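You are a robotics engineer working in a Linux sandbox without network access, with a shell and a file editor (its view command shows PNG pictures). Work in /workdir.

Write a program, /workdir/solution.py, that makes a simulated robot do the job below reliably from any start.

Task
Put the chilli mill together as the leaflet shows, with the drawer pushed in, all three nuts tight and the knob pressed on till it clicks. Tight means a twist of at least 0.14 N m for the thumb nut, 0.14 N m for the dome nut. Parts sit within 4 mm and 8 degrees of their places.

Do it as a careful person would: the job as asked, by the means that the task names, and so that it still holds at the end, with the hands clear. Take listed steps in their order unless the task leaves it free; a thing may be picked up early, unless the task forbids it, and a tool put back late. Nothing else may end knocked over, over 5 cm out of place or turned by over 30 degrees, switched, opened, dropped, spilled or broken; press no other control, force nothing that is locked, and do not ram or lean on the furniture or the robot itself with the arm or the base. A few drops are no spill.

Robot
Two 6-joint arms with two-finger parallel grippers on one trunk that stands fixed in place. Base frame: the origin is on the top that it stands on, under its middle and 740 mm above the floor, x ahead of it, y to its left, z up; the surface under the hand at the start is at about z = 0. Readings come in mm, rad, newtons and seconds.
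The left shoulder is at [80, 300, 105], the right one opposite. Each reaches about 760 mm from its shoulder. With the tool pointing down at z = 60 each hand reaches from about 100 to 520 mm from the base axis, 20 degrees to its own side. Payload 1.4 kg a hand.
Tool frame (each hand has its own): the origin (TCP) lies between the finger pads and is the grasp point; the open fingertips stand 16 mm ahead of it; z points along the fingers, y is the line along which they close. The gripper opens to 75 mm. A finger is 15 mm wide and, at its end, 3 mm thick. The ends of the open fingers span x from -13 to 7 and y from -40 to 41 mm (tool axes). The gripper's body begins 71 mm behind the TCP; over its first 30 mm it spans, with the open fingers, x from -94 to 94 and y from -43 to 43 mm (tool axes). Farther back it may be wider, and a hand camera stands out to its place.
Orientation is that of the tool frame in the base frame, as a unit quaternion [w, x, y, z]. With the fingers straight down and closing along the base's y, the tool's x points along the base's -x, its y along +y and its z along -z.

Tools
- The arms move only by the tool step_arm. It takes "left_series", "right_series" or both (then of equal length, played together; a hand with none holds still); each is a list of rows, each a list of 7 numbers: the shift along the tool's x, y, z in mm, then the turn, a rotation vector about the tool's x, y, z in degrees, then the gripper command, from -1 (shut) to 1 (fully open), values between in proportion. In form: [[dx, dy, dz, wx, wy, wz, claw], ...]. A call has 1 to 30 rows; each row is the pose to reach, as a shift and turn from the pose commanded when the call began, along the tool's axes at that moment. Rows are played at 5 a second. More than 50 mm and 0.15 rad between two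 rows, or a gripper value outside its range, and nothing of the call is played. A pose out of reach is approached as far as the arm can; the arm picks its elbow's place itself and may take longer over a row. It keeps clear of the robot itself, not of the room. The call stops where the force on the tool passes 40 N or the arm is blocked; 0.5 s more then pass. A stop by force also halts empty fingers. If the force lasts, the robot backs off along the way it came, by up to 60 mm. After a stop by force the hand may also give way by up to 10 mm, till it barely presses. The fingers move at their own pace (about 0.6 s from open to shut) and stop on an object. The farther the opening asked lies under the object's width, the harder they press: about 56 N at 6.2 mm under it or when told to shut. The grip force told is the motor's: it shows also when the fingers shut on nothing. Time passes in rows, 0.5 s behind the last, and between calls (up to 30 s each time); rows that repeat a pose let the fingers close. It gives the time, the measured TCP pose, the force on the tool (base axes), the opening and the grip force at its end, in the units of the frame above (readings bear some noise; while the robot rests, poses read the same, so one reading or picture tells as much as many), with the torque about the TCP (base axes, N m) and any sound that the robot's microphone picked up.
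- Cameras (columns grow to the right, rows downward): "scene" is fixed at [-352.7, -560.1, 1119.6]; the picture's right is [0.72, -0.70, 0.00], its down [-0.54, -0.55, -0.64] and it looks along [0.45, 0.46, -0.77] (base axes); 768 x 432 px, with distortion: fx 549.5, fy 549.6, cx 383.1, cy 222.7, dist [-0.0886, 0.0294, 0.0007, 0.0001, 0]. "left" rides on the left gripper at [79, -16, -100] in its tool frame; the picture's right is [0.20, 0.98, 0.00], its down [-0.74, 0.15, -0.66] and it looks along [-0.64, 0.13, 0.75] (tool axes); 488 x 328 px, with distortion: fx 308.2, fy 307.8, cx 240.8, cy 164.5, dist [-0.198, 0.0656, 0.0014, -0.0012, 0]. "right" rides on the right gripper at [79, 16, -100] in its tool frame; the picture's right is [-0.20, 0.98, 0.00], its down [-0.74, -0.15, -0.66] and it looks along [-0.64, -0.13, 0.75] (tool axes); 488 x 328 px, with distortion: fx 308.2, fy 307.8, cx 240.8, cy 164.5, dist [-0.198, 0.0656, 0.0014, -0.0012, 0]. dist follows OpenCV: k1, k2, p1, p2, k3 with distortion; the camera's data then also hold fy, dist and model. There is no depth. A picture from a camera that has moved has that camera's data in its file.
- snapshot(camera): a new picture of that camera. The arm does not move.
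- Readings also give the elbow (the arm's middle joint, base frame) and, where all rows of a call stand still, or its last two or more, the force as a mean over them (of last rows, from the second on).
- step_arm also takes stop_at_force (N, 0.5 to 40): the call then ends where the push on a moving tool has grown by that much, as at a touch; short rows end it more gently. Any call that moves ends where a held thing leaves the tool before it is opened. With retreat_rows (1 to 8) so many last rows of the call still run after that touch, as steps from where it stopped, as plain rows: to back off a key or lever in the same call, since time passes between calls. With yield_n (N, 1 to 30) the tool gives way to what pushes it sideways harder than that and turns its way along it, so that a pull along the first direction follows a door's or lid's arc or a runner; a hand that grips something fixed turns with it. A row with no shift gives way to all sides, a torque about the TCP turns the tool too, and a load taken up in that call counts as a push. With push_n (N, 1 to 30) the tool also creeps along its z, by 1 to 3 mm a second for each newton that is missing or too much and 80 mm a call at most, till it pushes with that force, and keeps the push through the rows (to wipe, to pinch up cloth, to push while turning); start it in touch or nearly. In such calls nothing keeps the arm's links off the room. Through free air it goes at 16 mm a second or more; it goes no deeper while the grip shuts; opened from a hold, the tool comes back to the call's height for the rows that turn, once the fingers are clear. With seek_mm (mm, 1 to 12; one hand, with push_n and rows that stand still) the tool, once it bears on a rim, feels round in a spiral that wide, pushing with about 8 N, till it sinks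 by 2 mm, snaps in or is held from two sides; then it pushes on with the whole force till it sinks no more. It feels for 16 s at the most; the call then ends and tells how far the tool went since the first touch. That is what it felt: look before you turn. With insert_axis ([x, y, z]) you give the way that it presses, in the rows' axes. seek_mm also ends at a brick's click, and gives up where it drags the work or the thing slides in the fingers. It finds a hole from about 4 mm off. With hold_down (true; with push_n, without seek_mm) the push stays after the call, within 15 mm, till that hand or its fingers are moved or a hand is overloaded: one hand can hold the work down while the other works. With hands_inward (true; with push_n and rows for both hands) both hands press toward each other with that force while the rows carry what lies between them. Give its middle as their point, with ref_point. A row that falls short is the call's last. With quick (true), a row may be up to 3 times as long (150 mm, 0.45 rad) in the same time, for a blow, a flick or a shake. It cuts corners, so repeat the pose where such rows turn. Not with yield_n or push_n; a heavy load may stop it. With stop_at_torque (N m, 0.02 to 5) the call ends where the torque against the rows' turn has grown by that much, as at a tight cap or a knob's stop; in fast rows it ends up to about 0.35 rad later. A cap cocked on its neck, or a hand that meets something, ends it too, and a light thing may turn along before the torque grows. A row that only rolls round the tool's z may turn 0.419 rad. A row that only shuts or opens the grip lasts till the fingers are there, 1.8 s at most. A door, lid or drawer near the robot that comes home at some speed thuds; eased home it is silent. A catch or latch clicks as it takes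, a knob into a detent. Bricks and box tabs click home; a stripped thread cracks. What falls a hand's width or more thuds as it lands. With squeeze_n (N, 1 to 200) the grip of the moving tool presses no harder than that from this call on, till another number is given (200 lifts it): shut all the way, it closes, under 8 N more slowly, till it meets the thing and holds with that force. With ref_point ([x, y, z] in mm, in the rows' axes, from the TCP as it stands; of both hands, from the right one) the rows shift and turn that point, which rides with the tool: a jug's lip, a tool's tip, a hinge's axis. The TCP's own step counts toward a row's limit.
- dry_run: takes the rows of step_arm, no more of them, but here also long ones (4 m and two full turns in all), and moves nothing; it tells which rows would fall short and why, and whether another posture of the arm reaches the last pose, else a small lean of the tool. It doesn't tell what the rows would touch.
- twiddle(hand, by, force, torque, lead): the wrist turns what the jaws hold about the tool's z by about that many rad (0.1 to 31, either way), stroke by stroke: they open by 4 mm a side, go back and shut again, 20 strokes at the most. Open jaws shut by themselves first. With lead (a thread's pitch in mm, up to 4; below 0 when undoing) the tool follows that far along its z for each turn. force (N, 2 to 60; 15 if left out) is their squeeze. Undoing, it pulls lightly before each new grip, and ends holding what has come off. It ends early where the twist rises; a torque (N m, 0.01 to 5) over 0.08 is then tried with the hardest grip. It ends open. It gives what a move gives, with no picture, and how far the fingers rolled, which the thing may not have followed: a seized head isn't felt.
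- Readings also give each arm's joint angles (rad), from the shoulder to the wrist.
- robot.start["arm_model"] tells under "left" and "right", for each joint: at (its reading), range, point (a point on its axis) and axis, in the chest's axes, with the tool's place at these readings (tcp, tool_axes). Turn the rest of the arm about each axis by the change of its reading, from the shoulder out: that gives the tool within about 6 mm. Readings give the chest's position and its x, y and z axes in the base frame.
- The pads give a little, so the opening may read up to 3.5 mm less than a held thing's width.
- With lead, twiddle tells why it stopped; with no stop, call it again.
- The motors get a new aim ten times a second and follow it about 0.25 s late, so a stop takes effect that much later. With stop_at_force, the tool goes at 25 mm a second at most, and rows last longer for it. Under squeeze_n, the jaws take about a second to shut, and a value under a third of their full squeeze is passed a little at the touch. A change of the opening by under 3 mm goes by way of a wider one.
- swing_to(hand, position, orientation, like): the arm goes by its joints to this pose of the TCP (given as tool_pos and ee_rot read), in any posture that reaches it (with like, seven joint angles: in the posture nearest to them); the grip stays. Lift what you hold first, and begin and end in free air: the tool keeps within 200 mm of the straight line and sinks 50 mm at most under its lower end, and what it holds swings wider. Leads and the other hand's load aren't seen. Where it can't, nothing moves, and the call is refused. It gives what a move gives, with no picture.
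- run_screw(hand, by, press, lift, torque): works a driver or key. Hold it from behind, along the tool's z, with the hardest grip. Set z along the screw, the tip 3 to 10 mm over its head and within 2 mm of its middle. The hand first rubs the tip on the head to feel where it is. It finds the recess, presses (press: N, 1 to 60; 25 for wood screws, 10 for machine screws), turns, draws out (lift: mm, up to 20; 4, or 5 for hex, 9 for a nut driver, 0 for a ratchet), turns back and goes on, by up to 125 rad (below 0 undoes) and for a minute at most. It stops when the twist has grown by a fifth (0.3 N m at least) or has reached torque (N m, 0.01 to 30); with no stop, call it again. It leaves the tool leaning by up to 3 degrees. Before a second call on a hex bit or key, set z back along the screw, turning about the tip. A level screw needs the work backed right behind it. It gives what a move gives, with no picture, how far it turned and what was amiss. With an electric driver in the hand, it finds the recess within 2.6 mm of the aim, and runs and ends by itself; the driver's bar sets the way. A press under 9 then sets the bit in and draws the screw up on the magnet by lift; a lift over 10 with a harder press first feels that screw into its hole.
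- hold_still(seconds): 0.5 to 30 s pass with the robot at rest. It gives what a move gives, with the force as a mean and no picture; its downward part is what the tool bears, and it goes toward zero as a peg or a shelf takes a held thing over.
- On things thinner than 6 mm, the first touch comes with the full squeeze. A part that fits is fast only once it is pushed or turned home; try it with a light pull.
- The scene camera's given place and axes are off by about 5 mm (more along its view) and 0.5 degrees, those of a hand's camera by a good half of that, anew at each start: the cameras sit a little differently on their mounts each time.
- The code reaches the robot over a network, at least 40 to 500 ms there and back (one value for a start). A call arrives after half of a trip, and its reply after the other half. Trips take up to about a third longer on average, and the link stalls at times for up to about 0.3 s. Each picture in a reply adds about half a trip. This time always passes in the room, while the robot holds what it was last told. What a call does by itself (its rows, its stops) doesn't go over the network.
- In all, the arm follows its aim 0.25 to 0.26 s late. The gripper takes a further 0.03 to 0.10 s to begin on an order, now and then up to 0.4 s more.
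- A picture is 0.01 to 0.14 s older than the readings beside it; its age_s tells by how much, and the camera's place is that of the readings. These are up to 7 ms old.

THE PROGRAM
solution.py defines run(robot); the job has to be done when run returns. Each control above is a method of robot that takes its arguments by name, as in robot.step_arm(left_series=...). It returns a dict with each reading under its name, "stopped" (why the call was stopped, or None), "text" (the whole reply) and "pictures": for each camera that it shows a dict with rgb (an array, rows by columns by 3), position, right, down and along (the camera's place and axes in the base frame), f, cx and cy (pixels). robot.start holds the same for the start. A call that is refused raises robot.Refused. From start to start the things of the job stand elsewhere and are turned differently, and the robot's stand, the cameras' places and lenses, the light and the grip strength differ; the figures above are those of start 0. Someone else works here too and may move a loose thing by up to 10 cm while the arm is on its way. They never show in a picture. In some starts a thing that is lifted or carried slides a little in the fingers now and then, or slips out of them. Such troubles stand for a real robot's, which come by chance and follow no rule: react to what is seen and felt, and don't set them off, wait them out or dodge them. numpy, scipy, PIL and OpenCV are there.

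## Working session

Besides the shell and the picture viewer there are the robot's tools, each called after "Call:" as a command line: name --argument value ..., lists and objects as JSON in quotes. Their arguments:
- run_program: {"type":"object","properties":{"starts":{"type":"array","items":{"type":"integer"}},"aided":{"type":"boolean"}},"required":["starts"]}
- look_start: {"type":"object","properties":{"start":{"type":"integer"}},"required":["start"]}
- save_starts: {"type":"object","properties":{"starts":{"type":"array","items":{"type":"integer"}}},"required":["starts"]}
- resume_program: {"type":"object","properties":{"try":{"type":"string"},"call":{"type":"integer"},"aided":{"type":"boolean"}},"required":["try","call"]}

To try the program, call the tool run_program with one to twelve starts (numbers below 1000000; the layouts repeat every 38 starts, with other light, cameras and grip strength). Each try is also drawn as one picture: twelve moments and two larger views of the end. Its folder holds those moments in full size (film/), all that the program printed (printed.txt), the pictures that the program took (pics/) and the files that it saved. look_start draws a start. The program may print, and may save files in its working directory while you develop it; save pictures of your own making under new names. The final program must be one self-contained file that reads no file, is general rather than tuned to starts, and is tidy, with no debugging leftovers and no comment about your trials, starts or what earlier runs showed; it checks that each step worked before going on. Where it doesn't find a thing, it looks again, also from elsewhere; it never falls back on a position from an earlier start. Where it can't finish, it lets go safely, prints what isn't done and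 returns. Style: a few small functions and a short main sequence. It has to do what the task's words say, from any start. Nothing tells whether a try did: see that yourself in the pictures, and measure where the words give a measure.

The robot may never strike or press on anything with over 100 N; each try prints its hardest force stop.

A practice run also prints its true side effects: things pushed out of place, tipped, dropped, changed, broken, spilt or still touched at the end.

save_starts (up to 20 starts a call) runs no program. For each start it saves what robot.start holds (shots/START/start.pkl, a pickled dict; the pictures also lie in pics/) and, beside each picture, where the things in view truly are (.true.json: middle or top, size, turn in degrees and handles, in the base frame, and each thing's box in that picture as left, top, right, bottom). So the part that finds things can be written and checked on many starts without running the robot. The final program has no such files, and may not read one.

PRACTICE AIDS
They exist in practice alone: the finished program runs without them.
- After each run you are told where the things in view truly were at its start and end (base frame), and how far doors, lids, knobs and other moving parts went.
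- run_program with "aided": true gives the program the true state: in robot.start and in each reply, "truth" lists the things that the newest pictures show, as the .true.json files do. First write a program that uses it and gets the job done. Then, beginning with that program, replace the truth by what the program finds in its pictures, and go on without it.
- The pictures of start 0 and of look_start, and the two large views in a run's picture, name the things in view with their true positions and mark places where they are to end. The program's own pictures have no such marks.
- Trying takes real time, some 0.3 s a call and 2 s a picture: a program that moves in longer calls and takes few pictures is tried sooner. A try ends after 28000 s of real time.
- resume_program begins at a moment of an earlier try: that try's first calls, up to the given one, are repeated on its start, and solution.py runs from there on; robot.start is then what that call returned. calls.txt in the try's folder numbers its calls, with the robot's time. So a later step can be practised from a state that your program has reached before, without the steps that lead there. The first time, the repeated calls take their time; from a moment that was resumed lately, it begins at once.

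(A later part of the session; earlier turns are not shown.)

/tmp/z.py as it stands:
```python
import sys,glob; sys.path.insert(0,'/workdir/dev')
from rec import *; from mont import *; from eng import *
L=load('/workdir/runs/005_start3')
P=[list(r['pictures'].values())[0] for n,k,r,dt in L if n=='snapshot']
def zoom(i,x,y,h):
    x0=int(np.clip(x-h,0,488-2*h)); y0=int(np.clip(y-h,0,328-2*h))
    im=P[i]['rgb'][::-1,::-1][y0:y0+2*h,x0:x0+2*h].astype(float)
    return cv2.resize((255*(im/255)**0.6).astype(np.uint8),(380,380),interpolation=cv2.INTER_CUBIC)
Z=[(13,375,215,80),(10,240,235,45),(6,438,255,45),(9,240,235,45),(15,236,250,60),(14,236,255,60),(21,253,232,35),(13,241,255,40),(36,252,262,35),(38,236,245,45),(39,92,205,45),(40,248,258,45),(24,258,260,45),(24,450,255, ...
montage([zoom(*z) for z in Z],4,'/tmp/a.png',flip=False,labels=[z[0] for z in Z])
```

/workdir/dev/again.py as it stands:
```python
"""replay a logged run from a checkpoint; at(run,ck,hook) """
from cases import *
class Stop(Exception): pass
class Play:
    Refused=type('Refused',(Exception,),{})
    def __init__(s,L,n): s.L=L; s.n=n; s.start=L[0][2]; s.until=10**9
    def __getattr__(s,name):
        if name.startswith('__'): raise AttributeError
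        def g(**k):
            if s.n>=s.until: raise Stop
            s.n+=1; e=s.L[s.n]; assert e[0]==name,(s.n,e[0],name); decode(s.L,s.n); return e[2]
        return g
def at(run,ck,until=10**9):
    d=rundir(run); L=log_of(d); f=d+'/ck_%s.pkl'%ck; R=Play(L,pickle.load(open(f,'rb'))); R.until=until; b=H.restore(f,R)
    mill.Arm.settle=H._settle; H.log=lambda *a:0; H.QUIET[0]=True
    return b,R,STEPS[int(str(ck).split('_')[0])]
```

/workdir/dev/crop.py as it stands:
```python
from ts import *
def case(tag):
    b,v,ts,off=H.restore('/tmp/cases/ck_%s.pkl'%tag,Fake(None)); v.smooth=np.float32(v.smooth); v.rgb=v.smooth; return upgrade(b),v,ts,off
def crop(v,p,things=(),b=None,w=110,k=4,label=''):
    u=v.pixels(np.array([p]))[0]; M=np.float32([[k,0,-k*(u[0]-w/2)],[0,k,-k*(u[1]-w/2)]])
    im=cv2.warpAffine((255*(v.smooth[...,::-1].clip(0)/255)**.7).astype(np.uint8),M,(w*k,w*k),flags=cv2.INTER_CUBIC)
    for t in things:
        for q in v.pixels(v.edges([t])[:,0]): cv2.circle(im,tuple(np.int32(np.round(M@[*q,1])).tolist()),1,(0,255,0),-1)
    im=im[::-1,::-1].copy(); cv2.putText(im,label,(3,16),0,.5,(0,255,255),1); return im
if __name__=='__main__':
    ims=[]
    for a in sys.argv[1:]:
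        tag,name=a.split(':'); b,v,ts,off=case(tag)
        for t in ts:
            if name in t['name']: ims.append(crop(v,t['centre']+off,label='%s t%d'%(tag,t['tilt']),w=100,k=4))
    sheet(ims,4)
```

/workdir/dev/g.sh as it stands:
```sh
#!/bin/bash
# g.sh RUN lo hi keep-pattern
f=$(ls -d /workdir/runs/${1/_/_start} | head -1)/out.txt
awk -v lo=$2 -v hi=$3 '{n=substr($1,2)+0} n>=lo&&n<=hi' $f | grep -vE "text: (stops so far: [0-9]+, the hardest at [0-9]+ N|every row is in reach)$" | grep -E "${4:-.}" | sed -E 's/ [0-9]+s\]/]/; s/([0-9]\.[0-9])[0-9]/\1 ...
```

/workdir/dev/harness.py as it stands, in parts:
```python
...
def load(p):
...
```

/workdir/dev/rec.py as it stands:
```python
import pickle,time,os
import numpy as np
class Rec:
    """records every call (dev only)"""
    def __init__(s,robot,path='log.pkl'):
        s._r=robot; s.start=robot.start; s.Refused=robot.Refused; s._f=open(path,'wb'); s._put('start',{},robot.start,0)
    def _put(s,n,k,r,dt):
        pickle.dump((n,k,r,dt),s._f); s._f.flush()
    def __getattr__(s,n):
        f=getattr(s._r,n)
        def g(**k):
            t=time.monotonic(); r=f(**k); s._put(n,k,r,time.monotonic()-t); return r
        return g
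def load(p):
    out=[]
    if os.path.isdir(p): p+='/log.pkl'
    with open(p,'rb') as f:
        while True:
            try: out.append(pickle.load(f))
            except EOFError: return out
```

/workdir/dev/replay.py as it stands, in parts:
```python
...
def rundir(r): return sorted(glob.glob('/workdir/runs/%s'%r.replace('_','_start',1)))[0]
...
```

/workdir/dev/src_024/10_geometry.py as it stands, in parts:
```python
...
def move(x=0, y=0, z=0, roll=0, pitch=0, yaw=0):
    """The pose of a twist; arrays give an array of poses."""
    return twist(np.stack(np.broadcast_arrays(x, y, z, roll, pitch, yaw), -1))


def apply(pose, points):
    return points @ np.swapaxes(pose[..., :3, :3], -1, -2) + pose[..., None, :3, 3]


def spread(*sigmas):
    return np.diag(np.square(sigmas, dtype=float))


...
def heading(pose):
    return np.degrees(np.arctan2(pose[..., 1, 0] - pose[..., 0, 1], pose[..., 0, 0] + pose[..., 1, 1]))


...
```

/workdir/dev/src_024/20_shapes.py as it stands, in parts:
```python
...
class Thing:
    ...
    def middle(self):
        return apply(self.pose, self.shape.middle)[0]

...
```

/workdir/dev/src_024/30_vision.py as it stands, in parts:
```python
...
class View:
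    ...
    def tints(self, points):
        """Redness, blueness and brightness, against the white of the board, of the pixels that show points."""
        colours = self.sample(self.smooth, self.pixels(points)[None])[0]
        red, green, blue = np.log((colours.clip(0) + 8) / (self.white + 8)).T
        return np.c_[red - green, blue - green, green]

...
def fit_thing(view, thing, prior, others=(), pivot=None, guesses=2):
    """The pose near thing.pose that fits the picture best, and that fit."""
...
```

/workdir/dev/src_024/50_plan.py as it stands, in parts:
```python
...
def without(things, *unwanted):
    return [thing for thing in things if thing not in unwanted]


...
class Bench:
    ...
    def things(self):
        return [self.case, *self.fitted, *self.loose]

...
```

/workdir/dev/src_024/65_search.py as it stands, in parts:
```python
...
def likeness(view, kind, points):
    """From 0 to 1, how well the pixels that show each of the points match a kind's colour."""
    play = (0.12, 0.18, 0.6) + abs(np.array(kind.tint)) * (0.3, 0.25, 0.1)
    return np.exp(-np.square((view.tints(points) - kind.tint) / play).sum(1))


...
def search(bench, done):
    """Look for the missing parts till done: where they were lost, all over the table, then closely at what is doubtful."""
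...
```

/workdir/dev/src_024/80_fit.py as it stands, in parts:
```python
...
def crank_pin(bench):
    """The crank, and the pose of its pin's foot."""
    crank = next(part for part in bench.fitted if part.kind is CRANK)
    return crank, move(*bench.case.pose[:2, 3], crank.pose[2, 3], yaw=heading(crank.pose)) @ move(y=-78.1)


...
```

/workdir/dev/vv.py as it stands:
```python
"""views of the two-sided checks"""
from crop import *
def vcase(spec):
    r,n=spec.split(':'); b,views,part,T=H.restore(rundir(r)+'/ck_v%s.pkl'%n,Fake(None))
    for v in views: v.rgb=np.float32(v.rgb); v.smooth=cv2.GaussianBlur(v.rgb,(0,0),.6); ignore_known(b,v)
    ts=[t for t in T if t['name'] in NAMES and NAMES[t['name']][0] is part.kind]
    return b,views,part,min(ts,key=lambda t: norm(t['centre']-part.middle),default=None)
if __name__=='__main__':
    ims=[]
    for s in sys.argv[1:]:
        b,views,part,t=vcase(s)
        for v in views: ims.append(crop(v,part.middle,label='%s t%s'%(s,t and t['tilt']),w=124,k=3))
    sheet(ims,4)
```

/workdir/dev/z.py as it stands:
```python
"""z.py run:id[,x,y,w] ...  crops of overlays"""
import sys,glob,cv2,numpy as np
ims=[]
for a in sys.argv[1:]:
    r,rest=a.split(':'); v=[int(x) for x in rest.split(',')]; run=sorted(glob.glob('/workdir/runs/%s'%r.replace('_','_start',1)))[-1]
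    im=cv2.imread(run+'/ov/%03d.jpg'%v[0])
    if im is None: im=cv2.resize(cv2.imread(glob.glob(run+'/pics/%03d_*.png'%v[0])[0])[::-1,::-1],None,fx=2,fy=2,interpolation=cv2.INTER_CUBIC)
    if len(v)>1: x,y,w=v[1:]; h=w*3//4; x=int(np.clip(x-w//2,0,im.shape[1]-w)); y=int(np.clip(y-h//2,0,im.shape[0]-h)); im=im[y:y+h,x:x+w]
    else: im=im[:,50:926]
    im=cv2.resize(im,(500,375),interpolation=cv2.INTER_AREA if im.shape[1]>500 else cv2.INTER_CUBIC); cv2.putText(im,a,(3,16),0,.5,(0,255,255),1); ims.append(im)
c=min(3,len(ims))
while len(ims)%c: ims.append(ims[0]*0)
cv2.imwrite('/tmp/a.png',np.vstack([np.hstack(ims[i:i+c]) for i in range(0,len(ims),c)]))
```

```bash
cd /workdir/dev; f(){ ./g.sh $1 $2 $3 . 190 | grep -v "sight\|recognise" | sed -E 's/(hopper|lid|nut)\[[^]]*\] y-?[0-9]+ t[0-9]+ ?//g'; echo; }; ./g.sh 024_122 0 104 'SEARCHED|close_look' 700 | tail -22; f 024_122 600 625 | grep -v "fit lid"; f 024_137 544 691 | grep -E "load|plan|TROUB|settle" | cut -c1-150
```

```text
[38] close_look [388 158 19]
[40] close_look [388 158 19]
[42] close_look [512 78 9]
[44] close_look [512 78 9]
[46] close_look [256 -378 9]
[49] close_look [256 -378 9]
[51] close_look [100 378 9]
[54] close_look [512 -142 9]
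[57] close_look [172 222 9]
[59] close_look [108 -354 9]
[62] close_look [512 -74 9]
[98] close_look [512 74 9]
[100] close_look [512 74 9]
[102] close_look [464 98 19]
[104] SEARCHED ['lid [464 192 19] lean 0', 'thumb nut [145 -112 8] lean 0', 'crank [137 135 16] lean 9', 'thumb nut [183 13 20] lean 8', 'hopper [356 -270 40] lean 0', 'burr ring [289 -143 18] lean 0', 'dome nut [175 -278 20] lean 27', 'spacer ring [391 60 11] lean 0', 'drawer [276 412 29] lean 10', 'knob [236 -359 28] lean 0', 'spindle [462 110 20] lean 96'] missing []
[600] CONFIRMED lid spindle[315 9 137] y147 t0 ring[316 10 91] y90 t0 
[600] DONE 6 lid
[600] CHECKPOINT 7
[600] STEP 7 spacer ring
[600] plan ['spacer ring'] -> left 1000.0 tilt 38 az 0
[600] TROUBLE no grip on the spacer ring leads to its place
[600] STEP inspect
[600] DONE inspect
[600] CHECKPOINT 7_600
[600] STEP 7 spacer ring
[600] close_look [391 60 19]
[603] identify [456 -34 19] False -> spacer ring [453 -25 15] lean 0 0.6
[603] SEARCHED ['crank [137 135 16] lean 9', 'dome nut [175 -279 21] lean 1', 'knob [236 -359 28] lean 0', 'spacer ring [453 -25 15] lean 0'] missing []
[603] close_look [453 -25 15]
[605] close_look [453 -25 15]
[609] CHECKPOINT v609
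[609] LIKELIEST spacer ring [453 -25 15] lean 0 -> spacer ring [453 -26 16] lean 0 0.7 | TRUE ([454.0, -31.0, 16.0], 0)
[609] plan ['spacer ring'] -> right 0.3 tilt 30 az 30
[616] fit spacer ring s74 l308 [-0.0 0.8 -0.4 -0.0 -0.1 -0.6] at [452.9 -24.7 9.7] lean 0.1 yaw 0.7
[616] approach ['spacer ring'] -> True
[622] settle 6 miss [2.0 0.6 1.9] slack 0.6 STICK
[623] fit spacer ring s71 l375 [-0.7 1.3 0.6 -0.2 -0.0 -0.2] at [452.1 -23.3 10.5] lean 0.3 yaw 0.5

[544] plan ['crank'] -> right 1.2 tilt 38 az 60
[557] plan ['crank'] -> right 1.0 tilt 45 az 60
[567] settle 3 miss [0.8 -0.1 1.2] slack 0.5 
[571] load crank [43.4 -348.5 27.1 -1.2 -0.8 -78.6] spindle[315 110 137] y-115 t0 crank[323 -246 50] y-168 t1 knob[162 -21 18] y-178 t0
[573] load crank [-2.7 1.5 209.3 -1.0 -0.1 0.0] spindle[315 110 137] y-115 t0 crank[311 74 233] y-90 t2 knob[162 -21 18] y-178 t0
[579] settle 6 miss [-0.9 0.8 -1.3] slack 0.7 STICK
[580] load crank [-2.6 2.1 191.4 -0.0 0.2 0.2] spindle[315 110 137] y-115 t0 crank[312 74 214] y-90 t2 knob[162 -21 18] y-178 t0
[585] settle 5 miss [0.3 0.5 -0.3] slack 0.7 
[586] load crank [-1.5 2.0 193.3 0.2 -0.1 0.1] spindle[315 110 137] y-115 t0 crank[313 74 216] y-90 t1 knob[162 -21 18] y-178 t0
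[592] settle 6 miss [0.0 -0.4 -0.9] slack 0.7 
[593] load crank [0.5 -0.5 192.8 -0.0 -0.0 -0.2] spindle[315 110 137] y-115 t0 crank[315 72 216] y-90 t2 knob[162 -21 18] y-178 t0
[596] load crank [2.6 2.4 175.9 0.5 -0.2 -0.3] spindle[315 110 137] y-115 t1 crank[317 74 199] y-90 t1 knob[162 -21 18] y-178 t0
[599] load crank [1.4 1.8 174.2 1.4 -1.5 -0.8] spindle[315 111 137] y-115 t1 crank[315 73 197] y-91 t1 knob[162 -21 18] y-178 t0
[605] settle 6 miss [-0.0 -0.3 0.1] slack 0.8 
[606] load crank [-0.3 -0.0 179.3 0.0 0.1 -0.3] spindle[315 110 137] y-115 t0 crank[314 71 202] y-90 t2 knob[162 -21 18] y-178 t0
[609] load crank [2.9 3.6 173.5 1.9 -1.2 -0.6] spindle[316 111 137] y-114 t1 crank[316 73 196] y-91 t2 knob[162 -21 18] y-178 t0
[615] settle 6 miss [0.8 -0.0 2.4] slack 0.8 STICK
[616] load crank [-0.0 -0.3 182.2 0.1 -0.0 -0.3] spindle[314 110 137] y-114 t1 crank[314 71 205] y-90 t2 knob[162 -21 18] y-178 t0
[619] load crank [1.1 1.7 174.3 1.7 -1.4 -0.5] spindle[315 111 137] y-114 t1 crank[315 73 196] y-91 t2 knob[162 -21 18] y-178 t0
[625] settle 6 miss [-0.1 -0.7 1.2] slack 0.8 
[626] load crank [-0.7 0.0 180.0 -0 0.0 -0.1] spindle[315 110 137] y-114 t0 crank[314 72 203] y-90 t2 knob[162 -21 18] y-178 t0
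[629] load crank [1.9 1.9 173.9 1.6 -1.1 0.0] spindle[316 110 137] y-113 t1 crank[317 72 196] y-90 t2 knob[162 -21 18] y-178 t0
[634] settle 5 miss [-0.0 -0.1 -0.5] slack 0.7 
[635] load crank [-0.0 -0.7 179.9 0.0 0.1 -0.3] spindle[315 110 137] y-113 t0 crank[315 70 203] y-90 t2 knob[162 -21 18] y-178 t0
[638] load crank [1.3 1.5 174.1 1.1 -0.9 -0.7] spindle[316 110 137] y-111 t0 crank[315 72 197] y-91 t1 knob[162 -21 18] y-178 t0
[640] settle 2 miss [-0.5 -0.1 -0.4] slack 0.8 
[641] load crank [-1.1 0.2 179.8 0.1 0.1 -0.1] spindle[315 110 137] y-111 t0 crank[314 72 203] y-90 t2 knob[162 -21 18] y-178 t0
[644] load crank [0.7 0.8 173.4 1.3 -0.8 -0.7] spindle[315 111 137] y-100 t0 crank[315 72 195] y-91 t2 knob[162 -21 18] y-178 t0
[644] TROUBLE the crank does not go down
[647] load crank [113.4 16.0 32.4 0.1 -0.7 30.1] spindle[315 110 137] y-99 t0 crank[448 92 55] y-60 t1 knob[162 -21 18] y-178 t0
[651] settle 4 miss [-0.2 -0.1 0.3] slack 0.7 
[652] load crank [109.7 13.5 7.1 0.6 0.6 29.6] spindle[315 110 137] y-99 t0 crank[445 88 30] y-60 t2 knob[162 -21 18] y-178 t0
[656] plan ['crank'] -> right 1.1 tilt 45 az 70
[669] settle 6 miss [-0.3 1.2 0.4] slack 0.6 
[673] load crank [109.3 7.6 24.9 0.1 -0.2 33.2] spindle[315 110 137] y-99 t0 crank[444 86 48] y-57 t1 knob[162 -21 18] y-178 t0
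[675] load crank [-5.5 3.5 209.3 -0.1 0.7 1.1] spindle[315 110 137] y-99 t0 crank[310 76 232] y-88 t1 knob[162 -21 18] y-178 t0
[681] settle 6 miss [0.8 -0.4 1.3] slack 0.7 STICK
[682] load crank [0.4 -0.1 195.7 0.3 -0.6 0.2] spindle[315 110 137] y-99 t0 crank[315 72 218] y-89 t0 knob[162 -21 18] y-178 t0
[685] load crank [0.5 0.3 173.9 0.2 -0.1 -0] spindle[315 110 137] y-99 t0 crank[316 72 196] y-90 t1 knob[162 -21 18] y-178 t0
[688] load crank [0.0 1.1 165.4 0.6 -0.7 -0.1] spindle[315 111 137] y-87 t0 crank[314 73 188] y-90 t1 knob[162 -21 18] y-178 t0
[691] plan ['dome nut'] -> left 0.4 tilt 30 az -60
```

```bash
cd /workdir/dev; ./g.sh 024_122 0 247 'identify|LIKEL|sight|STEP|MILL' 150 | awk '/spindle|spacer|STEP|MILL|sight/' | head -90; python z.py 024_122:10 024_122:14 024_122:40 024_122:42 024_122:44 024_122:104
```

```text
[0] STEP survey
[7] MILL [314.7 17.8 9.9 0.0 0.0 0.0]
[10] sight left s55 l1938 [0.3 3.6 0.6 -1.6 0.7 -1.3]
[10] identify [436 166 19] False -> spindle [393 162 71] lean 2 0.5
[10] identify [512 186 9] False -> spindle [394 163 70] lean 2 0.5
[10] identify [512 138 9] False -> spindle [397 164 68] lean 3 0.5
[13] sight right s69 l1357 [-6.5 -0.7 -5.6 1.1 0.4 0.7]
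[13] identify [436 86 19] False -> spacer ring [430 74 16] lean 1 0.5
[13] identify [388 158 19] False -> spindle [395 163 71] lean 0 0.5
[13] identify [424 190 19] False -> spindle [395 163 71] lean 0 0.5
[15] sight right s78 l475 [-2.6 1.6 1.2 -0.1 -0.7 0.0]
[18] sight left s78 l559 [6.4 -6.7 6.2 -0.6 1.7 -1.3]
[21] sight right s77 l538 [-0.3 -2 0.0 0.3 -0.2 0.1]
[23] sight right s68 l1440 [1.8 -0.2 -4.2 -0.6 0.1 0.1]
[25] sight right s70 l2207 [-0.2 -0.0 -0.1 0.0 -0 0.2]
[25] identify [436 78 19] False -> spacer ring [429 74 15] lean 1 0.6
[28] sight left s70 l465 [1.9 4.1 -0.3 -0.4 0.2 -0.1]
[31] sight right s81 l490 [-0.9 -0.8 0.8 0.3 -0.1 0.0]
[33] sight right s57 l1092 [2.2 -0.1 -0.4 -0.0 0.3 -0.2]
[35] sight right s74 l1142 [0.6 -0.6 0.5 0.0 -0.0 -0.1]
[38] sight left s83 l462 [-0.9 -0.9 -0 -0.4 -0.0 -0.1]
[38] identify [388 158 19] True -> spindle [395 163 71] lean 0 0.5
[38] identify [512 -142 9] True -> spindle [503 -133 32] lean 72 0.4
[38] identify [512 74 9] True -> spindle [426 71 47] lean 125 0.4
[38] identify [512 78 9] True -> spindle [420 70 46] lean 126 0.4
[40] sight left s57 l646 [1.8 -1.2 -1.7 -0.0 -0.0 0.2]
[42] sight left s56 l1765 [0.5 6.2 0.3 0.7 0.6 -1.0]
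[44] sight left s80 l333 [-0.1 -1.5 0.8 0.2 0.0 0.2]
[46] sight left s69 l354 [0.9 0.0 0.8 -0.0 0.1 -0.0]
[49] sight right s66 l322 [0.9 -2.8 -0.0 0.4 0.2 -0.1]
[51] sight right s81 l269 [-1.6 -0.2 0.1 0.0 -0.3 0.0]
[57] sight right s69 l544 [-1.1 1.0 4.2 -0.2 0.3 -0.0]
[59] sight right s82 l347 [-2.9 0.1 -2.0 -0.1 -0.6 0.1]
[64] sight right s71 l546 [1.1 1.0 2.5 -0.3 0.2 -0.1]
[66] sight right s76 l1124 [3.3 0.1 -1.8 0.2 0.4 0.5]
[68] sight right s65 l1098 [2.3 1.2 1.1 -0.4 0.3 -0.0]
[72] sight left s85 l479 [1.5 2.6 -0.6 -0.3 0.0 0.3]
[75] sight right s83 l480 [-1.1 0.0 0.8 0.1 -0.2 0.2]
[77] sight right s69 l1346 [1.9 -1.3 -1.1 -0.2 0.3 -0.5]
[79] sight right s64 l1684 [1.6 1.2 -1.7 -0.3 0.2 0.1]
[82] sight left s71 l867 [-0.0 -1.4 0.1 0.2 0.0 0.0]
[85] sight right s86 l525 [0.3 -1.3 1.0 0.4 0.0 -0.1]
[88] sight left s87 l358 [-2.5 2.7 0.3 -0.4 -0.2 0.0]
[90] sight left s64 l962 [2.7 0.0 -1.6 0.0 0.5 0.2]
[93] sight right s81 l321 [-1.5 -0.8 -0.1 0.1 -0.2 0.0]
[95] sight right s78 l826 [3.2 -1.2 -1.5 -0.2 0.3 -0.3]
[98] sight left s83 l412 [-0.7 0.3 1.5 -0.2 -0.2 0.1]
[98] identify [444 134 19] True -> spindle [443 95 42] lean 74 0.4
[98] identify [456 -22 19] True -> spindle [440 -19 49] lean 131 0.4
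[98] identify [456 -22 19] True -> spindle [449 -53 49] lean 132 0.4
[98] identify [512 34 9] True -> spindle [451 -10 46] lean 129 0.4
[98] identify [512 74 9] True -> spindle [451 -10 46] lean 129 0.4
[98] identify [464 98 19] True -> spindle [451 -9 46] lean 128 0.4
[98] identify [512 94 9] True -> spindle [461 110 20] lean 96 0.4
[98] identify [444 138 19] True -> spindle [460 110 21] lean 96 0.4
[98] identify [512 -122 9] True -> spindle [501 -132 32] lean 73 0.4
[100] sight left s72 l426 [-0.1 -0.0 -0.0 0.0 -0.0 -0.2]
[102] sight left s80 l326 [-0.4 0.5 -0.4 -0.1 -0.0 0.0]
[104] sight left s69 l934 [0.8 3.3 1.2 0.1 -0.3 -0.0]
[104] identify [512 90 9] True -> spindle [462 110 20] lean 96 0.4
[104] STEP 0 drawer
[109] sight left s61 l2353 [-1 -2.0 -3.4 0.7 0.1 -0.1]
[114] sight left s41 l1335 [-0.3 0.1 2.7 -0.2 0.2 -0.2]
[117] sight left s50 l1652 [0.8 -1.6 -2.1 0.3 -0.1 0.3]
[119] sight left s54 l1328 [1.6 0.6 -0.6 0.0 0.2 0.0]
[123] sight left s45 l1137 [-0.1 -0.0 -0.2 0.0 -0.0 0.1]
[127] sight left s55 l1355 [0.7 0.6 -0.2 -0.0 0.2 0.0]
[143] sight left s64 l1230 [-0.1 -1.9 -3.4 0.9 0.0 0]
[146] sight left s57 l1236 [-0.5 -0.5 0.1 0.0 0.1 -0.1]
[149] sight left s47 l1325 [-0.0 -0.4 -0.4 0.2 0.1 0.1]
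[152] sight left s57 l1840 [0.1 0.4 -2.1 0.3 0.2 0.3]
[155] sight left s61 l1343 [-1.5 1.5 -2.8 0.1 -0.5 -0.0]
[166] sight left s62 l1986 [-0.1 1.1 0.8 0.1 -0.3 0.0]
[166] STEP 1 spindle
[168] sight left s83 l406 [0.0 -0.0 0.0 -0 0.0 0.0]
[170] sight left s54 l1710 [0.2 -0.0 2.5 0.1 0.0 0.4]
[170] LIKELIEST spindle [462 110 20] lean 96 -> spindle [462 109 19] lean 96 0.5 | TRUE ([463.0, 102.0, 19.0], 95)
[178] sight right s66 l2307 [-0.3 -0.0 3.4 0.2 0.5 0.2]
[184] sight right s64 l1727 [-1.2 0.5 -1.8 -0.1 0.0 0.3]
[191] sight right s48 l1095 [-4.7 0.7 3.0 -0.2 -0.5 -0.7]
[198] sight right s66 l2356 [-1.8 1.4 0.4 -0.0 0.1 0.3]
[206] sight right s55 l1016 [1.9 -1.9 2.4 0.3 0.0 -0.3]
[213] sight right s57 l961 [0.6 -0.2 0.4 0.0 -0.0 0.0]
[221] sight right s57 l992 [-1.3 2.4 -1.9 -0.4 -0.0 0.0]
[229] sight right s55 l1124 [-0.6 -1.5 1.7 0.2 -0.0 0.1]
[232] sight right s65 l1472 [0.6 1.8 -2.1 -0.3 0.0 -0.1]
[234] sight right s70 l331 [-0.8 -1.7 0.9 0.1 0.1 0.0]
[241] sight right s76 l697 [-1.2 -0.0 0.1 0.0 0.0 0.2]
[244] sight right s64 l1386 [1.4 -0.2 -0.6 -0.2 0.1 -0.2]
[247] STEP 2 burr ring[ WARN:0@0.023] global loadsave.cpp:275 findDecoder imread_('/workdir/runs/024_start122/ov/014.jpg'): can't open/read file: check file path/integrity
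Traceback (most recent call last):
  File "/workdir/dev/z.py", line 7, in <module>
    if im is None: im=cv2.resize(cv2.imread(glob.glob(run+'/pics/%03d_*.png'%v[0])[0])[::-1,::-1],None,fx=2,fy=2,interpolation=cv2.INTER_CUBIC)
                                            ~~~~~~~~~~~~~~~~~~~~~~~~~~~~~~~~~~~~~~^^^
IndexError: list index out of range
```

View /tmp/a.png

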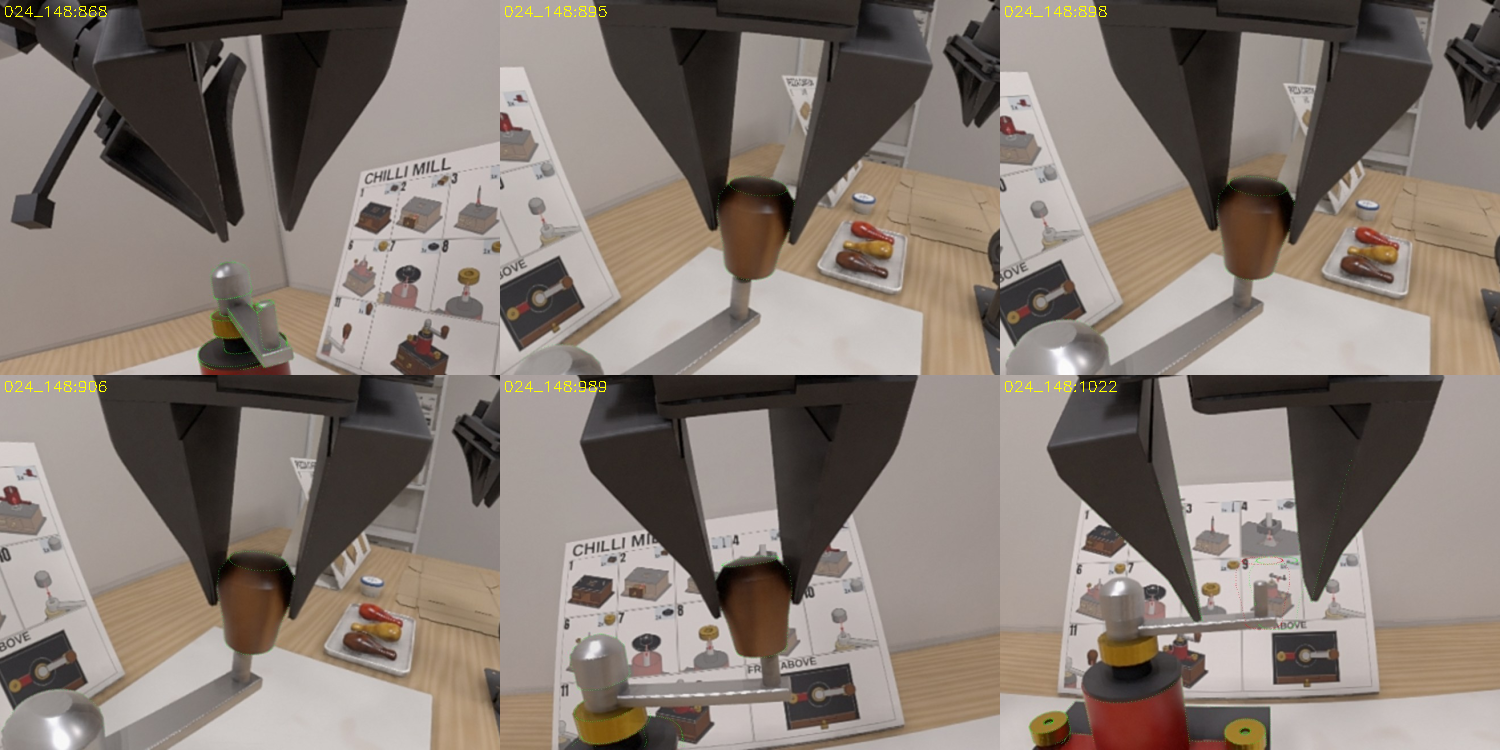

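```bash
cd /workdir/dev; cat > /tmp/q4.py <<'E'
import sys; sys.path.insert(0,'/workdir/dev')
from vv import *
H.log=lambda *a:0; H.QUIET[0]=True
for f in sorted(glob.glob('/workdir/runs/02[34]_*/ck_v*.pkl')):
    r=f.split('/')[3].replace('start',''); n=f.split('ck_v')[1][:-4]
    import re
    line=[l for l in open(rundir(r)+'/out.txt') if l.startswith('[%s '%n) and 'LIKELIEST' in l]
    if not line: continue
    m=re.search(r'-> (.*?) \[(.*?)\] lean (\d+) ([-\d.]+) \| TRUE (.*)',line[0]); 
    pos=np.array(m[2].split(),float); T=eval(m[5]); d=norm(pos-T[0]) if T else 999
    if float(m[4])<.45: print(r,n,m[1],'lean',m[3],m[4],'TRUE d %.0f tilt %s'%(d,T and T[1]))
b,views,part,t=vcase('024_125:391')
for v in views:
    o=Thing(part.shape,part.pose,part.kind); o.pose,fit=fit_thing(v,o,spread(*[3]*6),b.things()); pts=apply(o.pose,o.shape.points[::3]); print(fit.support,fit.weakest,likeness(v,o.kind,pts).mean(),np.median(v.tints(pts),0),v.white)
E
OPENBLAS_NUM_THREADS=1 python /tmp/q4.py; grep -h LIKELIEST ../runs/02[34]_*/out.txt | wc -l
```

```text
023_0 344 dome nut lean 2 0.43 TRUE d 9 tilt 0
023_3 240 dome nut lean 1 0.44 TRUE d 7 tilt 0
023_5 162 dome nut lean 179 0.36 TRUE d 5 tilt 180
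023_5 249 dome nut lean 89 0.35 TRUE d 9 tilt 87
023_9 388 dome nut lean 2 0.41 TRUE d 8 tilt 87
024_125 247 thumb nut lean 48 0.39 TRUE d 6 tilt 48
024_125 391 thumb nut lean 48 0.36 TRUE d 6 tilt 48
024_125 423 thumb nut lean 49 0.37 TRUE d 7 tilt 48
024_125 588 thumb nut lean 49 0.38 TRUE d 8 tilt 48
024_125 829 thumb nut lean 48 0.38 TRUE d 6 tilt 48
024_131 104 dome nut lean 5 0.40 TRUE d 13 tilt 0
024_131 754 dome nut lean 44 0.41 TRUE d 599 tilt 0
024_131 772 dome nut lean 63 0.31 TRUE d 601 tilt 0
024_131 902 dome nut lean 94 0.32 TRUE d 618 tilt 0
024_131 908 dome nut lean 31 0.38 TRUE d 609 tilt 0
024_148 953 knob lean 80 0.44 TRUE d 7 tilt 80
024_150 174 burr ring lean 21 0.44 TRUE d 5 tilt 21
0.49677918141977595 0.39487175962039284 0.16216364129888733 [ 0.4  -1.11 -1.37] [171.2  168.11 162.38]
0.506749904531896 0.40200770285334075 0.17047136219912082 [ 0.39 -1.11 -1.34] [182.18 178.59 172.61]
137
```

```bash
cd /workdir/dev; f(){ ./g.sh $1 $2 $3 . 190 | grep -v "sight\|recognise" | sed -E 's/(hopper|lid|nut)\[[^]]*\] y-?[0-9]+ t[0-9]+ ?//g'; echo; }; f 024_139 846 893; f 024_139 42 56; f 024_148 150 170;  f 024_128 700 760 | grep -E "load knob|fit crank"
```

```text
[847] fit knob s61 l281 [0 0.0 0.0 0.0 -0.0 0.2] at [316.3 -71.0 184.6] lean 0.2 yaw 55.7
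[847] load knob [7.3 -77.0 174.6 -0.1 0.1 55.6] spindle[316 10 137] y-90 t1 knob[323 -69 202] y-138 t0
[848] text: heard: snap
[848] press 6 [-0.6, 1.2, -3.1]
[849] fit knob s63 l282 [0.1 -0.0 -0.0 0.1 0.1 0.2] at [315.7 -70.5 181.8] lean 0.4 yaw 55.3
[849] load knob [6.7 -76.5 171.8 0.3 0.0 55.2] spindle[315 10 137] y-90 t0 knob[323 -68 199] y-138 t0
[853] settle 4 miss [0.4 0.3 0.7] slack 0.6 
[854] fit knob s64 l282 [0.0 -0.0 -0.0 0.1 0.0 0.2] at [309.8 -72.0 181.7] lean 0.2 yaw 55.2
[854] load knob [0.8 -78.0 171.7 0.2 -0.1 55.1] spindle[315 10 137] y-92 t0 knob[319 -68 199] y-137 t0
[856] let go [279.8 -41.3 230.3]
[857] fit knob s73 l236 [2.9 0.8 1.0 0.8 0.3 0.2] at [311.8 -70.9 181.6] lean 0.9 yaw 55.4
[857] close_look [312 -71 199]
[861] fit knob s70 l222 [4.2 -0.1 0.1 0.2 -0.5 0.0] at [313.4 -72.1 180.7] lean 0.6 yaw 55.3
[861] TROUBLE the knob is not on its seat
[861] STEP inspect
[861] DONE inspect
[861] CHECKPOINT 10_861
[861] STEP 10 knob
[861] plan ['knob'] -> right 0.2 tilt 30 az 21
[868] fit knob s69 l245 [0.5 1 -0.8 -0.4 -0.0 0.0] at [313.9 -71.2 179.9] lean 0.6 yaw 55.3
[868] approach ['knob'] -> True
[871] settle 3 miss [-0.0 0.1 1.3] slack 0.3 
[872] fit knob s74 l297 [-1.0 -1.0 1.0 -0.3 0.8 -0.3] at [312.7 -72.4 181.0] lean 0.6 yaw 55.0
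[874] press 6 [-0.5, 0.0, 0.3]
[875] fit knob s57 l268 [-0.2 -0.0 0.2 -0.1 -0.6 0.4] at [313.7 -73.1 180.6] lean 0.4 yaw 54.9
[875] load knob [4.7 -79.1 170.6 -0.4 -0.1 54.8] spindle[315 10 137] y-91 t1 knob[320 -68 199] y-137 t0
[876] press 12 [0.1, 0.6, -0.6]
[877] fit knob s57 l264 [-0.0 -0.0 0.0 -0.1 -0.7 0.0] at [313.1 -74.1 179.9] lean 0.4 yaw 54.7
[877] load knob [4.1 -80.1 170 -0.1 -0.3 54.7] spindle[315 9 137] y-91 t1 knob[320 -70 198] y-137 t1
[878] press 18 [-0.2, -0.4, 2.9]
[879] fit knob s58 l264 [-0.0 -0.0 0.0 -0.1 -0.8 0.1] at [313.1 -74.4 179.5] lean 0.8 yaw 54.6
[879] load knob [4.1 -80.4 169.5 0.4 -0.7 54.6] spindle[315 9 137] y-92 t2 knob[320 -70 197] y-137 t2
[885] settle 6 miss [0.6 -1.0 -0.1] slack 0.3 
[886] fit knob s58 l264 [0 -0.0 -0.0 -0.1 0.3 0.0] at [310.3 -73.1 180.5] lean 0.4 yaw 54.5
[886] load knob [1.3 -79.1 170.6 -0.1 -0.4 54.4] spindle[315 10 137] y-93 t1 knob[317 -69 198] y-137 t1
[888] settle 2 miss [0.0 -0.1 0.5] slack 0.3 
[889] fit knob s58 l260 [-0.0 -0.0 0.0 -0.0 0.2 -0.0] at [310.0 -71.7 181.4] lean 0.8 yaw 54.8
[889] load knob [1.0 -77.7 171.4 -0.7 -0.1 54.7] spindle[315 11 137] y-93 t1 knob[316 -67 199] y-137 t1
[891] let go [294.2 -83.3 249.7]
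[892] fit knob s67 l254 [0.6 -0.9 0.0 0.1 -0.5 -0.0] at [309.7 -72.9 180.7] lean 0.5 yaw 54.7
[892] CONFIRMED knob spindle[315 10 137] y-95 t0 ring[315 11 91] y-1 t0 ring[315 10 169] y-180 t0 crank[316 -28 188] y-89 t0 nut[315 76 102]
[892] DONE 10 knob
[892] STEP make_room
[893] DONE make_room
[893] STEP make_room
[893] DONE make_room

[42] identify [190 -134 19] False -> crank [165 -143 22] lean 16 0.7
[42] SEARCHED ['hopper [386 -335 38] lean 0', 'thumb nut [278 -347 18] lean 0', 'burr ring [270 -179 18] lean 0', 'spacer ring [448 3 15] lean 0', 'knob [116 -43 17] lean 0', 'lid [312 329 2
[42] DONE survey
[42] CHECKPOINT 0
[42] STEP 0 drawer
[42] plan ['knob'] -> left 5.2 tilt 8 az 10
[49] fit knob s51 l260 [-0.5 -0.4 0.7 -0.2 0.3 -0.9] at [115.3 -43.4 0.5] lean 0.4 yaw -1.1
[49] close_look [115 -43 18]
[52] close_look [115 -43 18]
[54] CHECKPOINT v54
[54] LIKELIEST knob [115 -43 18] lean 0 -> knob [116 -42 17] lean 0 0.5 | TRUE ([122.0, -39.0, 18.0], 0)
[54] approach ['knob'] -> False
[54] TROUBLE the knob is in the drawer's way
[54] STEP inspect
[54] DONE inspect
[54] CHECKPOINT 0_54
[54] STEP 0 drawer
[54] plan ['knob'] -> left 5.2 tilt 8 az 20

[151] fit burr ring s58 l464 [-0.7 0.3 -0.3 -0.0 -0.5 -0.1] at [209.1 352 35.7] lean 0.8 yaw 47.4
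[151] load burr ring [-111.3 239.7 25.8 -0.6 0.5 46.9] spindle[315 110 137] y-153 t0 ring[203 352 48] y47 t0 ring[431 183 16] y167 t0
[154] fit burr ring s60 l468 [0.7 0.2 0.2 -0.0 1.2 -0.0] at [318.9 112.7 221.3] lean 0.2 yaw -179.9
[154] load burr ring [-3.1 -0.2 211.4 -0.2 0.2 179.7] spindle[315 110 137] y-153 t0 ring[312 109 234] y180 t1 ring[431 183 16] y167 t0
[156] settle 2 miss [0.3 -0.4 1.0] slack 0.1 
[157] fit burr ring s60 l469 [0.0 0.0 -0.0 -0 0.6 -0.0] at [321.9 112.1 205.9] lean 0.6 yaw -179.7
[157] load burr ring [-0.1 -0.8 196.0 -0.4 0.8 179.9] spindle[315 110 137] y-153 t0 ring[316 109 219] y180 t1 ring[431 183 16] y167 t0
[158] settle 1 miss [-0.5 -0.3 0.3] slack 0.1 
[159] fit burr ring s71 l390 [0.1 -0.0 -0.0 -0.0 -0.3 -0.0] at [322.4 113.5 94.3] lean 0.7 yaw -179.6
[159] load burr ring [0.4 0.4 84.4 -0.3 1.0 -179.9] spindle[315 110 137] y-153 t0 ring[316 110 107] y-180 t2 ring[431 183 16] y167 t0
[162] fit burr ring s71 l393 [0.0 0.0 -0.0 -0.0 -0.2 -0.0] at [324.0 110.4 86.4] lean 0.9 yaw -179.5
[162] load burr ring [1.9 -2.6 76.5 1.3 -0.5 -179.9] spindle[315 109 137] y-152 t0 ring[318 107 99] y-180 t0 ring[431 183 16] y167 t0
[164] let go [323.8 149.1 130.1]
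[165] fit burr ring s59 l284 [2.1 -3.5 0.0 -2.4 -0.2 -0.3] at [324.1 109.0 82.2] lean 2.5 yaw -179.9
[165] close_look [324 109 91]
[168] fit burr ring s57 l429 [3.2 -2.5 7.2 0.2 -0.6 0.1] at [325.3 110.4 89.4] lean 0.7 yaw -179.4
[168] TROUBLE the burr ring is not on its seat
[168] STEP inspect
[168] close_look [322 113 137]
[170] fit spindle s50 l408 [-1.3 -0.3 0.6 -0.2 0.1 -0.0] at [320.5 112.4 76.5] lean 0.3 yaw 0.3
[170] CONFIRMED spindle spindle[315 109 137] y-152 t0 ring[318 107 99] y-180 t0
[170] DONE inspect
[170] CHECKPOINT 2_170
[170] STEP 2 burr ring
[170] plan ['burr ring'] -> left 4.0 tilt 45 az 0

[706] load knob [-61.3 -316.8 31.2 0.7 0.2 1.9] spindle[316 111 137] y-99 t0 knob[254 -205 58] y26 t0
[708] load knob [-1.5 -78.1 215.5 -0.4 0.0 0.3] spindle[316 111 137] y-99 t0 knob[314 33 243] y23 t1
[715] load knob [0.1 -76.3 194.2 -0.2 0.0 -0.8] spindle[316 111 137] y-99 t0 knob[315 35 222] y22 t0
[719] load knob [-1.3 -76.6 196.8 -0.0 -0.0 -0.4] spindle[316 111 137] y-99 t0 knob[314 34 225] y23 t0
[725] load knob [0.8 -77.5 194.9 0.0 -0.0 0.1] spindle[316 111 137] y-99 t0 knob[316 34 223] y23 t0
[727] load knob [0.9 -78.0 194.6 0 0.0 -0.8] spindle[316 111 137] y-99 t0 knob[316 33 223] y22 t0
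[730] load knob [2.2 -77.1 189.0 0.8 -1.1 -1.1] spindle[316 110 137] y-99 t1 knob[317 33 217] y22 t1
[737] load knob [0.6 -77.0 196.1 -0.0 -0.0 0.1] spindle[315 111 137] y-99 t0 knob[316 33 224] y23 t0
[739] load knob [0.6 -78.2 194.6 -0.2 -0.0 -0.6] spindle[315 111 137] y-99 t0 knob[316 32 223] y22 t0
[743] load knob [1.3 -77.3 196.4 0.1 -0.1 -0.5] spindle[315 111 137] y-99 t0 knob[316 33 225] y22 t0
[749] load knob [0.5 -77.6 196.2 -0.0 -0 -0.8] spindle[315 111 137] y-99 t0 knob[316 33 225] y22 t0
[752] load knob [0.0 -77.1 178.1 -0.0 -0.1 -0.2] spindle[316 111 137] y-100 t0 knob[315 33 206] y23 t0
[754] load knob [-0.5 -78.4 170.6 -0.6 0.6 -0.1] spindle[316 110 137] y-101 t1 knob[315 32 199] y23 t1
```

```bash
cd /workdir/dev; cat > /tmp/q5.py <<'E'
import sys; sys.path.insert(0,'/workdir/dev')
from again import *
import copy
np.set_printoptions(precision=1,suppress=True)
lk=mill.look; last={}
def look(b,a): last['v']=lk(b,a); return last['v']
mill.look=look
al=mill.align
def align(b,arm,pose,within):
    al(b,arm,pose,within); v=last['v']; T={t['name']:t for t in R.L[R.n][2]['truth']}
    crank,pin=crank_pin(b); hub=move(*b.case.pose[:2,3],crank.pose[2,3])
    if 'mill crank' not in T: print(' no crank'); return
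    c=T['mill crank']; k=T['crank knob']; tp=np.array(c['centre'][:2])+40.6*np.array([np.cos(np.radians(c['yaw'])),np.sin(np.radians(c['yaw']))]); true=tp-k['centre'][:2]
    kn=arm.load.middle[:2]; out=[]
    for pr in (spread(1.5,1.5,1.5,2,2,6),spread(.7,.7,.7,1,1,6),spread(.3,.3,.3,.3,.3,6)):
        pose,fit=max((fit_thing(v,Thing(CRANK.shape,hub@move(yaw=heading(crank.pose)+t),CRANK),pr,without(b.things(),crank),hub) for t in (0,-15,15,-30,30)),key=lambda o:o[1].evidence)
        p=apply(pose,np.array([[0,-78.1,25.9]]))[0]; out+=[p[:2]-kn-true,'z%.1f s%d l%d'%(p[2]-b.case.pose[2,3],100*fit.support,fit.length)]
    print(run,R.n,arm.side[0],'old',pin[:2,3]-kn-true,'new',*out,flush=True)
mill.align=align
for s in (114,117,120,122,128,137,139,146,148,150):
  for ck in ['10']+(['10_910','10_1025'] if s==148 else []):
    run='024_%d'%s; b,R,(f,seat)=at(run,ck)
    try: f(b,seat)
    except (Stop,Trouble): pass
E
OPENBLAS_NUM_THREADS=1 python /tmp/q5.py
```

```text
024_114 817 r old [1.9 1. ] new [0.7 0.3] z190.1 s64 l600 [1.  0.4] z190.0 s64 l600 [1.3 0.6] z189.9 s61 l617
024_117 824 r old [1.2 0.7] new [-0.4  0.3] z190.8 s64 l650 [-0.2  0.4] z190.6 s63 l647 [-0.1  0.4] z190.6 s63 l645
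024_120 770 r old [2.1 0.4] new [ 1.3 -0.1] z190.2 s64 l570 [ 1.5 -0. ] z190.0 s64 l569 [1.5 0.1] z190.2 s64 l566
024_122 880 r old [0. 1.] new [-0.6  0.7] z189.9 s64 l602 [-0.9  0.7] z190.2 s65 l597 [-1.2  0.7] z190.6 s65 l600
024_128 727 r old [-0.6  0.5] new [0.  0.7] z190.9 s56 l398 [-0.   0.6] z190.9 s56 l398 [-0.1  0.6] z190.9 s56 l398
024_128 749 r old [-1.3  0.1] new [0.1 0.5] z191.0 s55 l413 [0.  0.4] z191.1 s55 l413 [-0.1  0.3] z191.2 s55 l413
024_137 863 l old [-0.2  0.7] new [ 1. -0.] z190.2 s69 l440 [0.7 0.3] z190.5 s69 l441 [0.4 0.7] z190.9 s70 l438
024_139 844 l old [ 1.5 -0.4] new [ 1.1 -1.2] z190.6 s65 l427 [ 0.9 -1. ] z190.8 s65 l428 [ 0.9 -0.6] z191.0 s64 l425
024_146 873 r old [-0.3  0.6] new [0.  1.1] z190.6 s65 l584 [-0.1  1.1] z190.8 s65 l583 [-0.1  1.1] z190.8 s65 l585
024_148 895 l old [-1.   0.4] new [ 1.1 -0.9] z190.8 s66 l398 [ 0.9 -0.4] z191.2 s66 l389 [ 0.8 -0.1] z191.8 s61 l384
024_148 986 r old [-11.4   2.3] new [0.8 1.1] z188.0 s66 l605 [-0.9  1.1] z189.2 s62 l626 [-3.8  1.2] z190.9 s60 l611
024_148 1105 r old [-12.7  -0.4] new [-1.5  1.4] z189.6 s75 l169 [-1.   0.5] z190.6 s76 l166 [-0.9  0.6] z191.2 s75 l167
024_148 1128 r old [-14.3   0.9] new [-2.5  1.2] z189.0 s66 l171 [-2.3  1.6] z190.6 s67 l172 [-2.2  1.9] z191.2 s70 l168
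024_150 820 r old [1.2 0.6] new [-0.7  1.3] z190.9 s63 l688 [-0.4  1.2] z190.7 s63 l679 [-1.   1.3] z191.1 s63 l678
```

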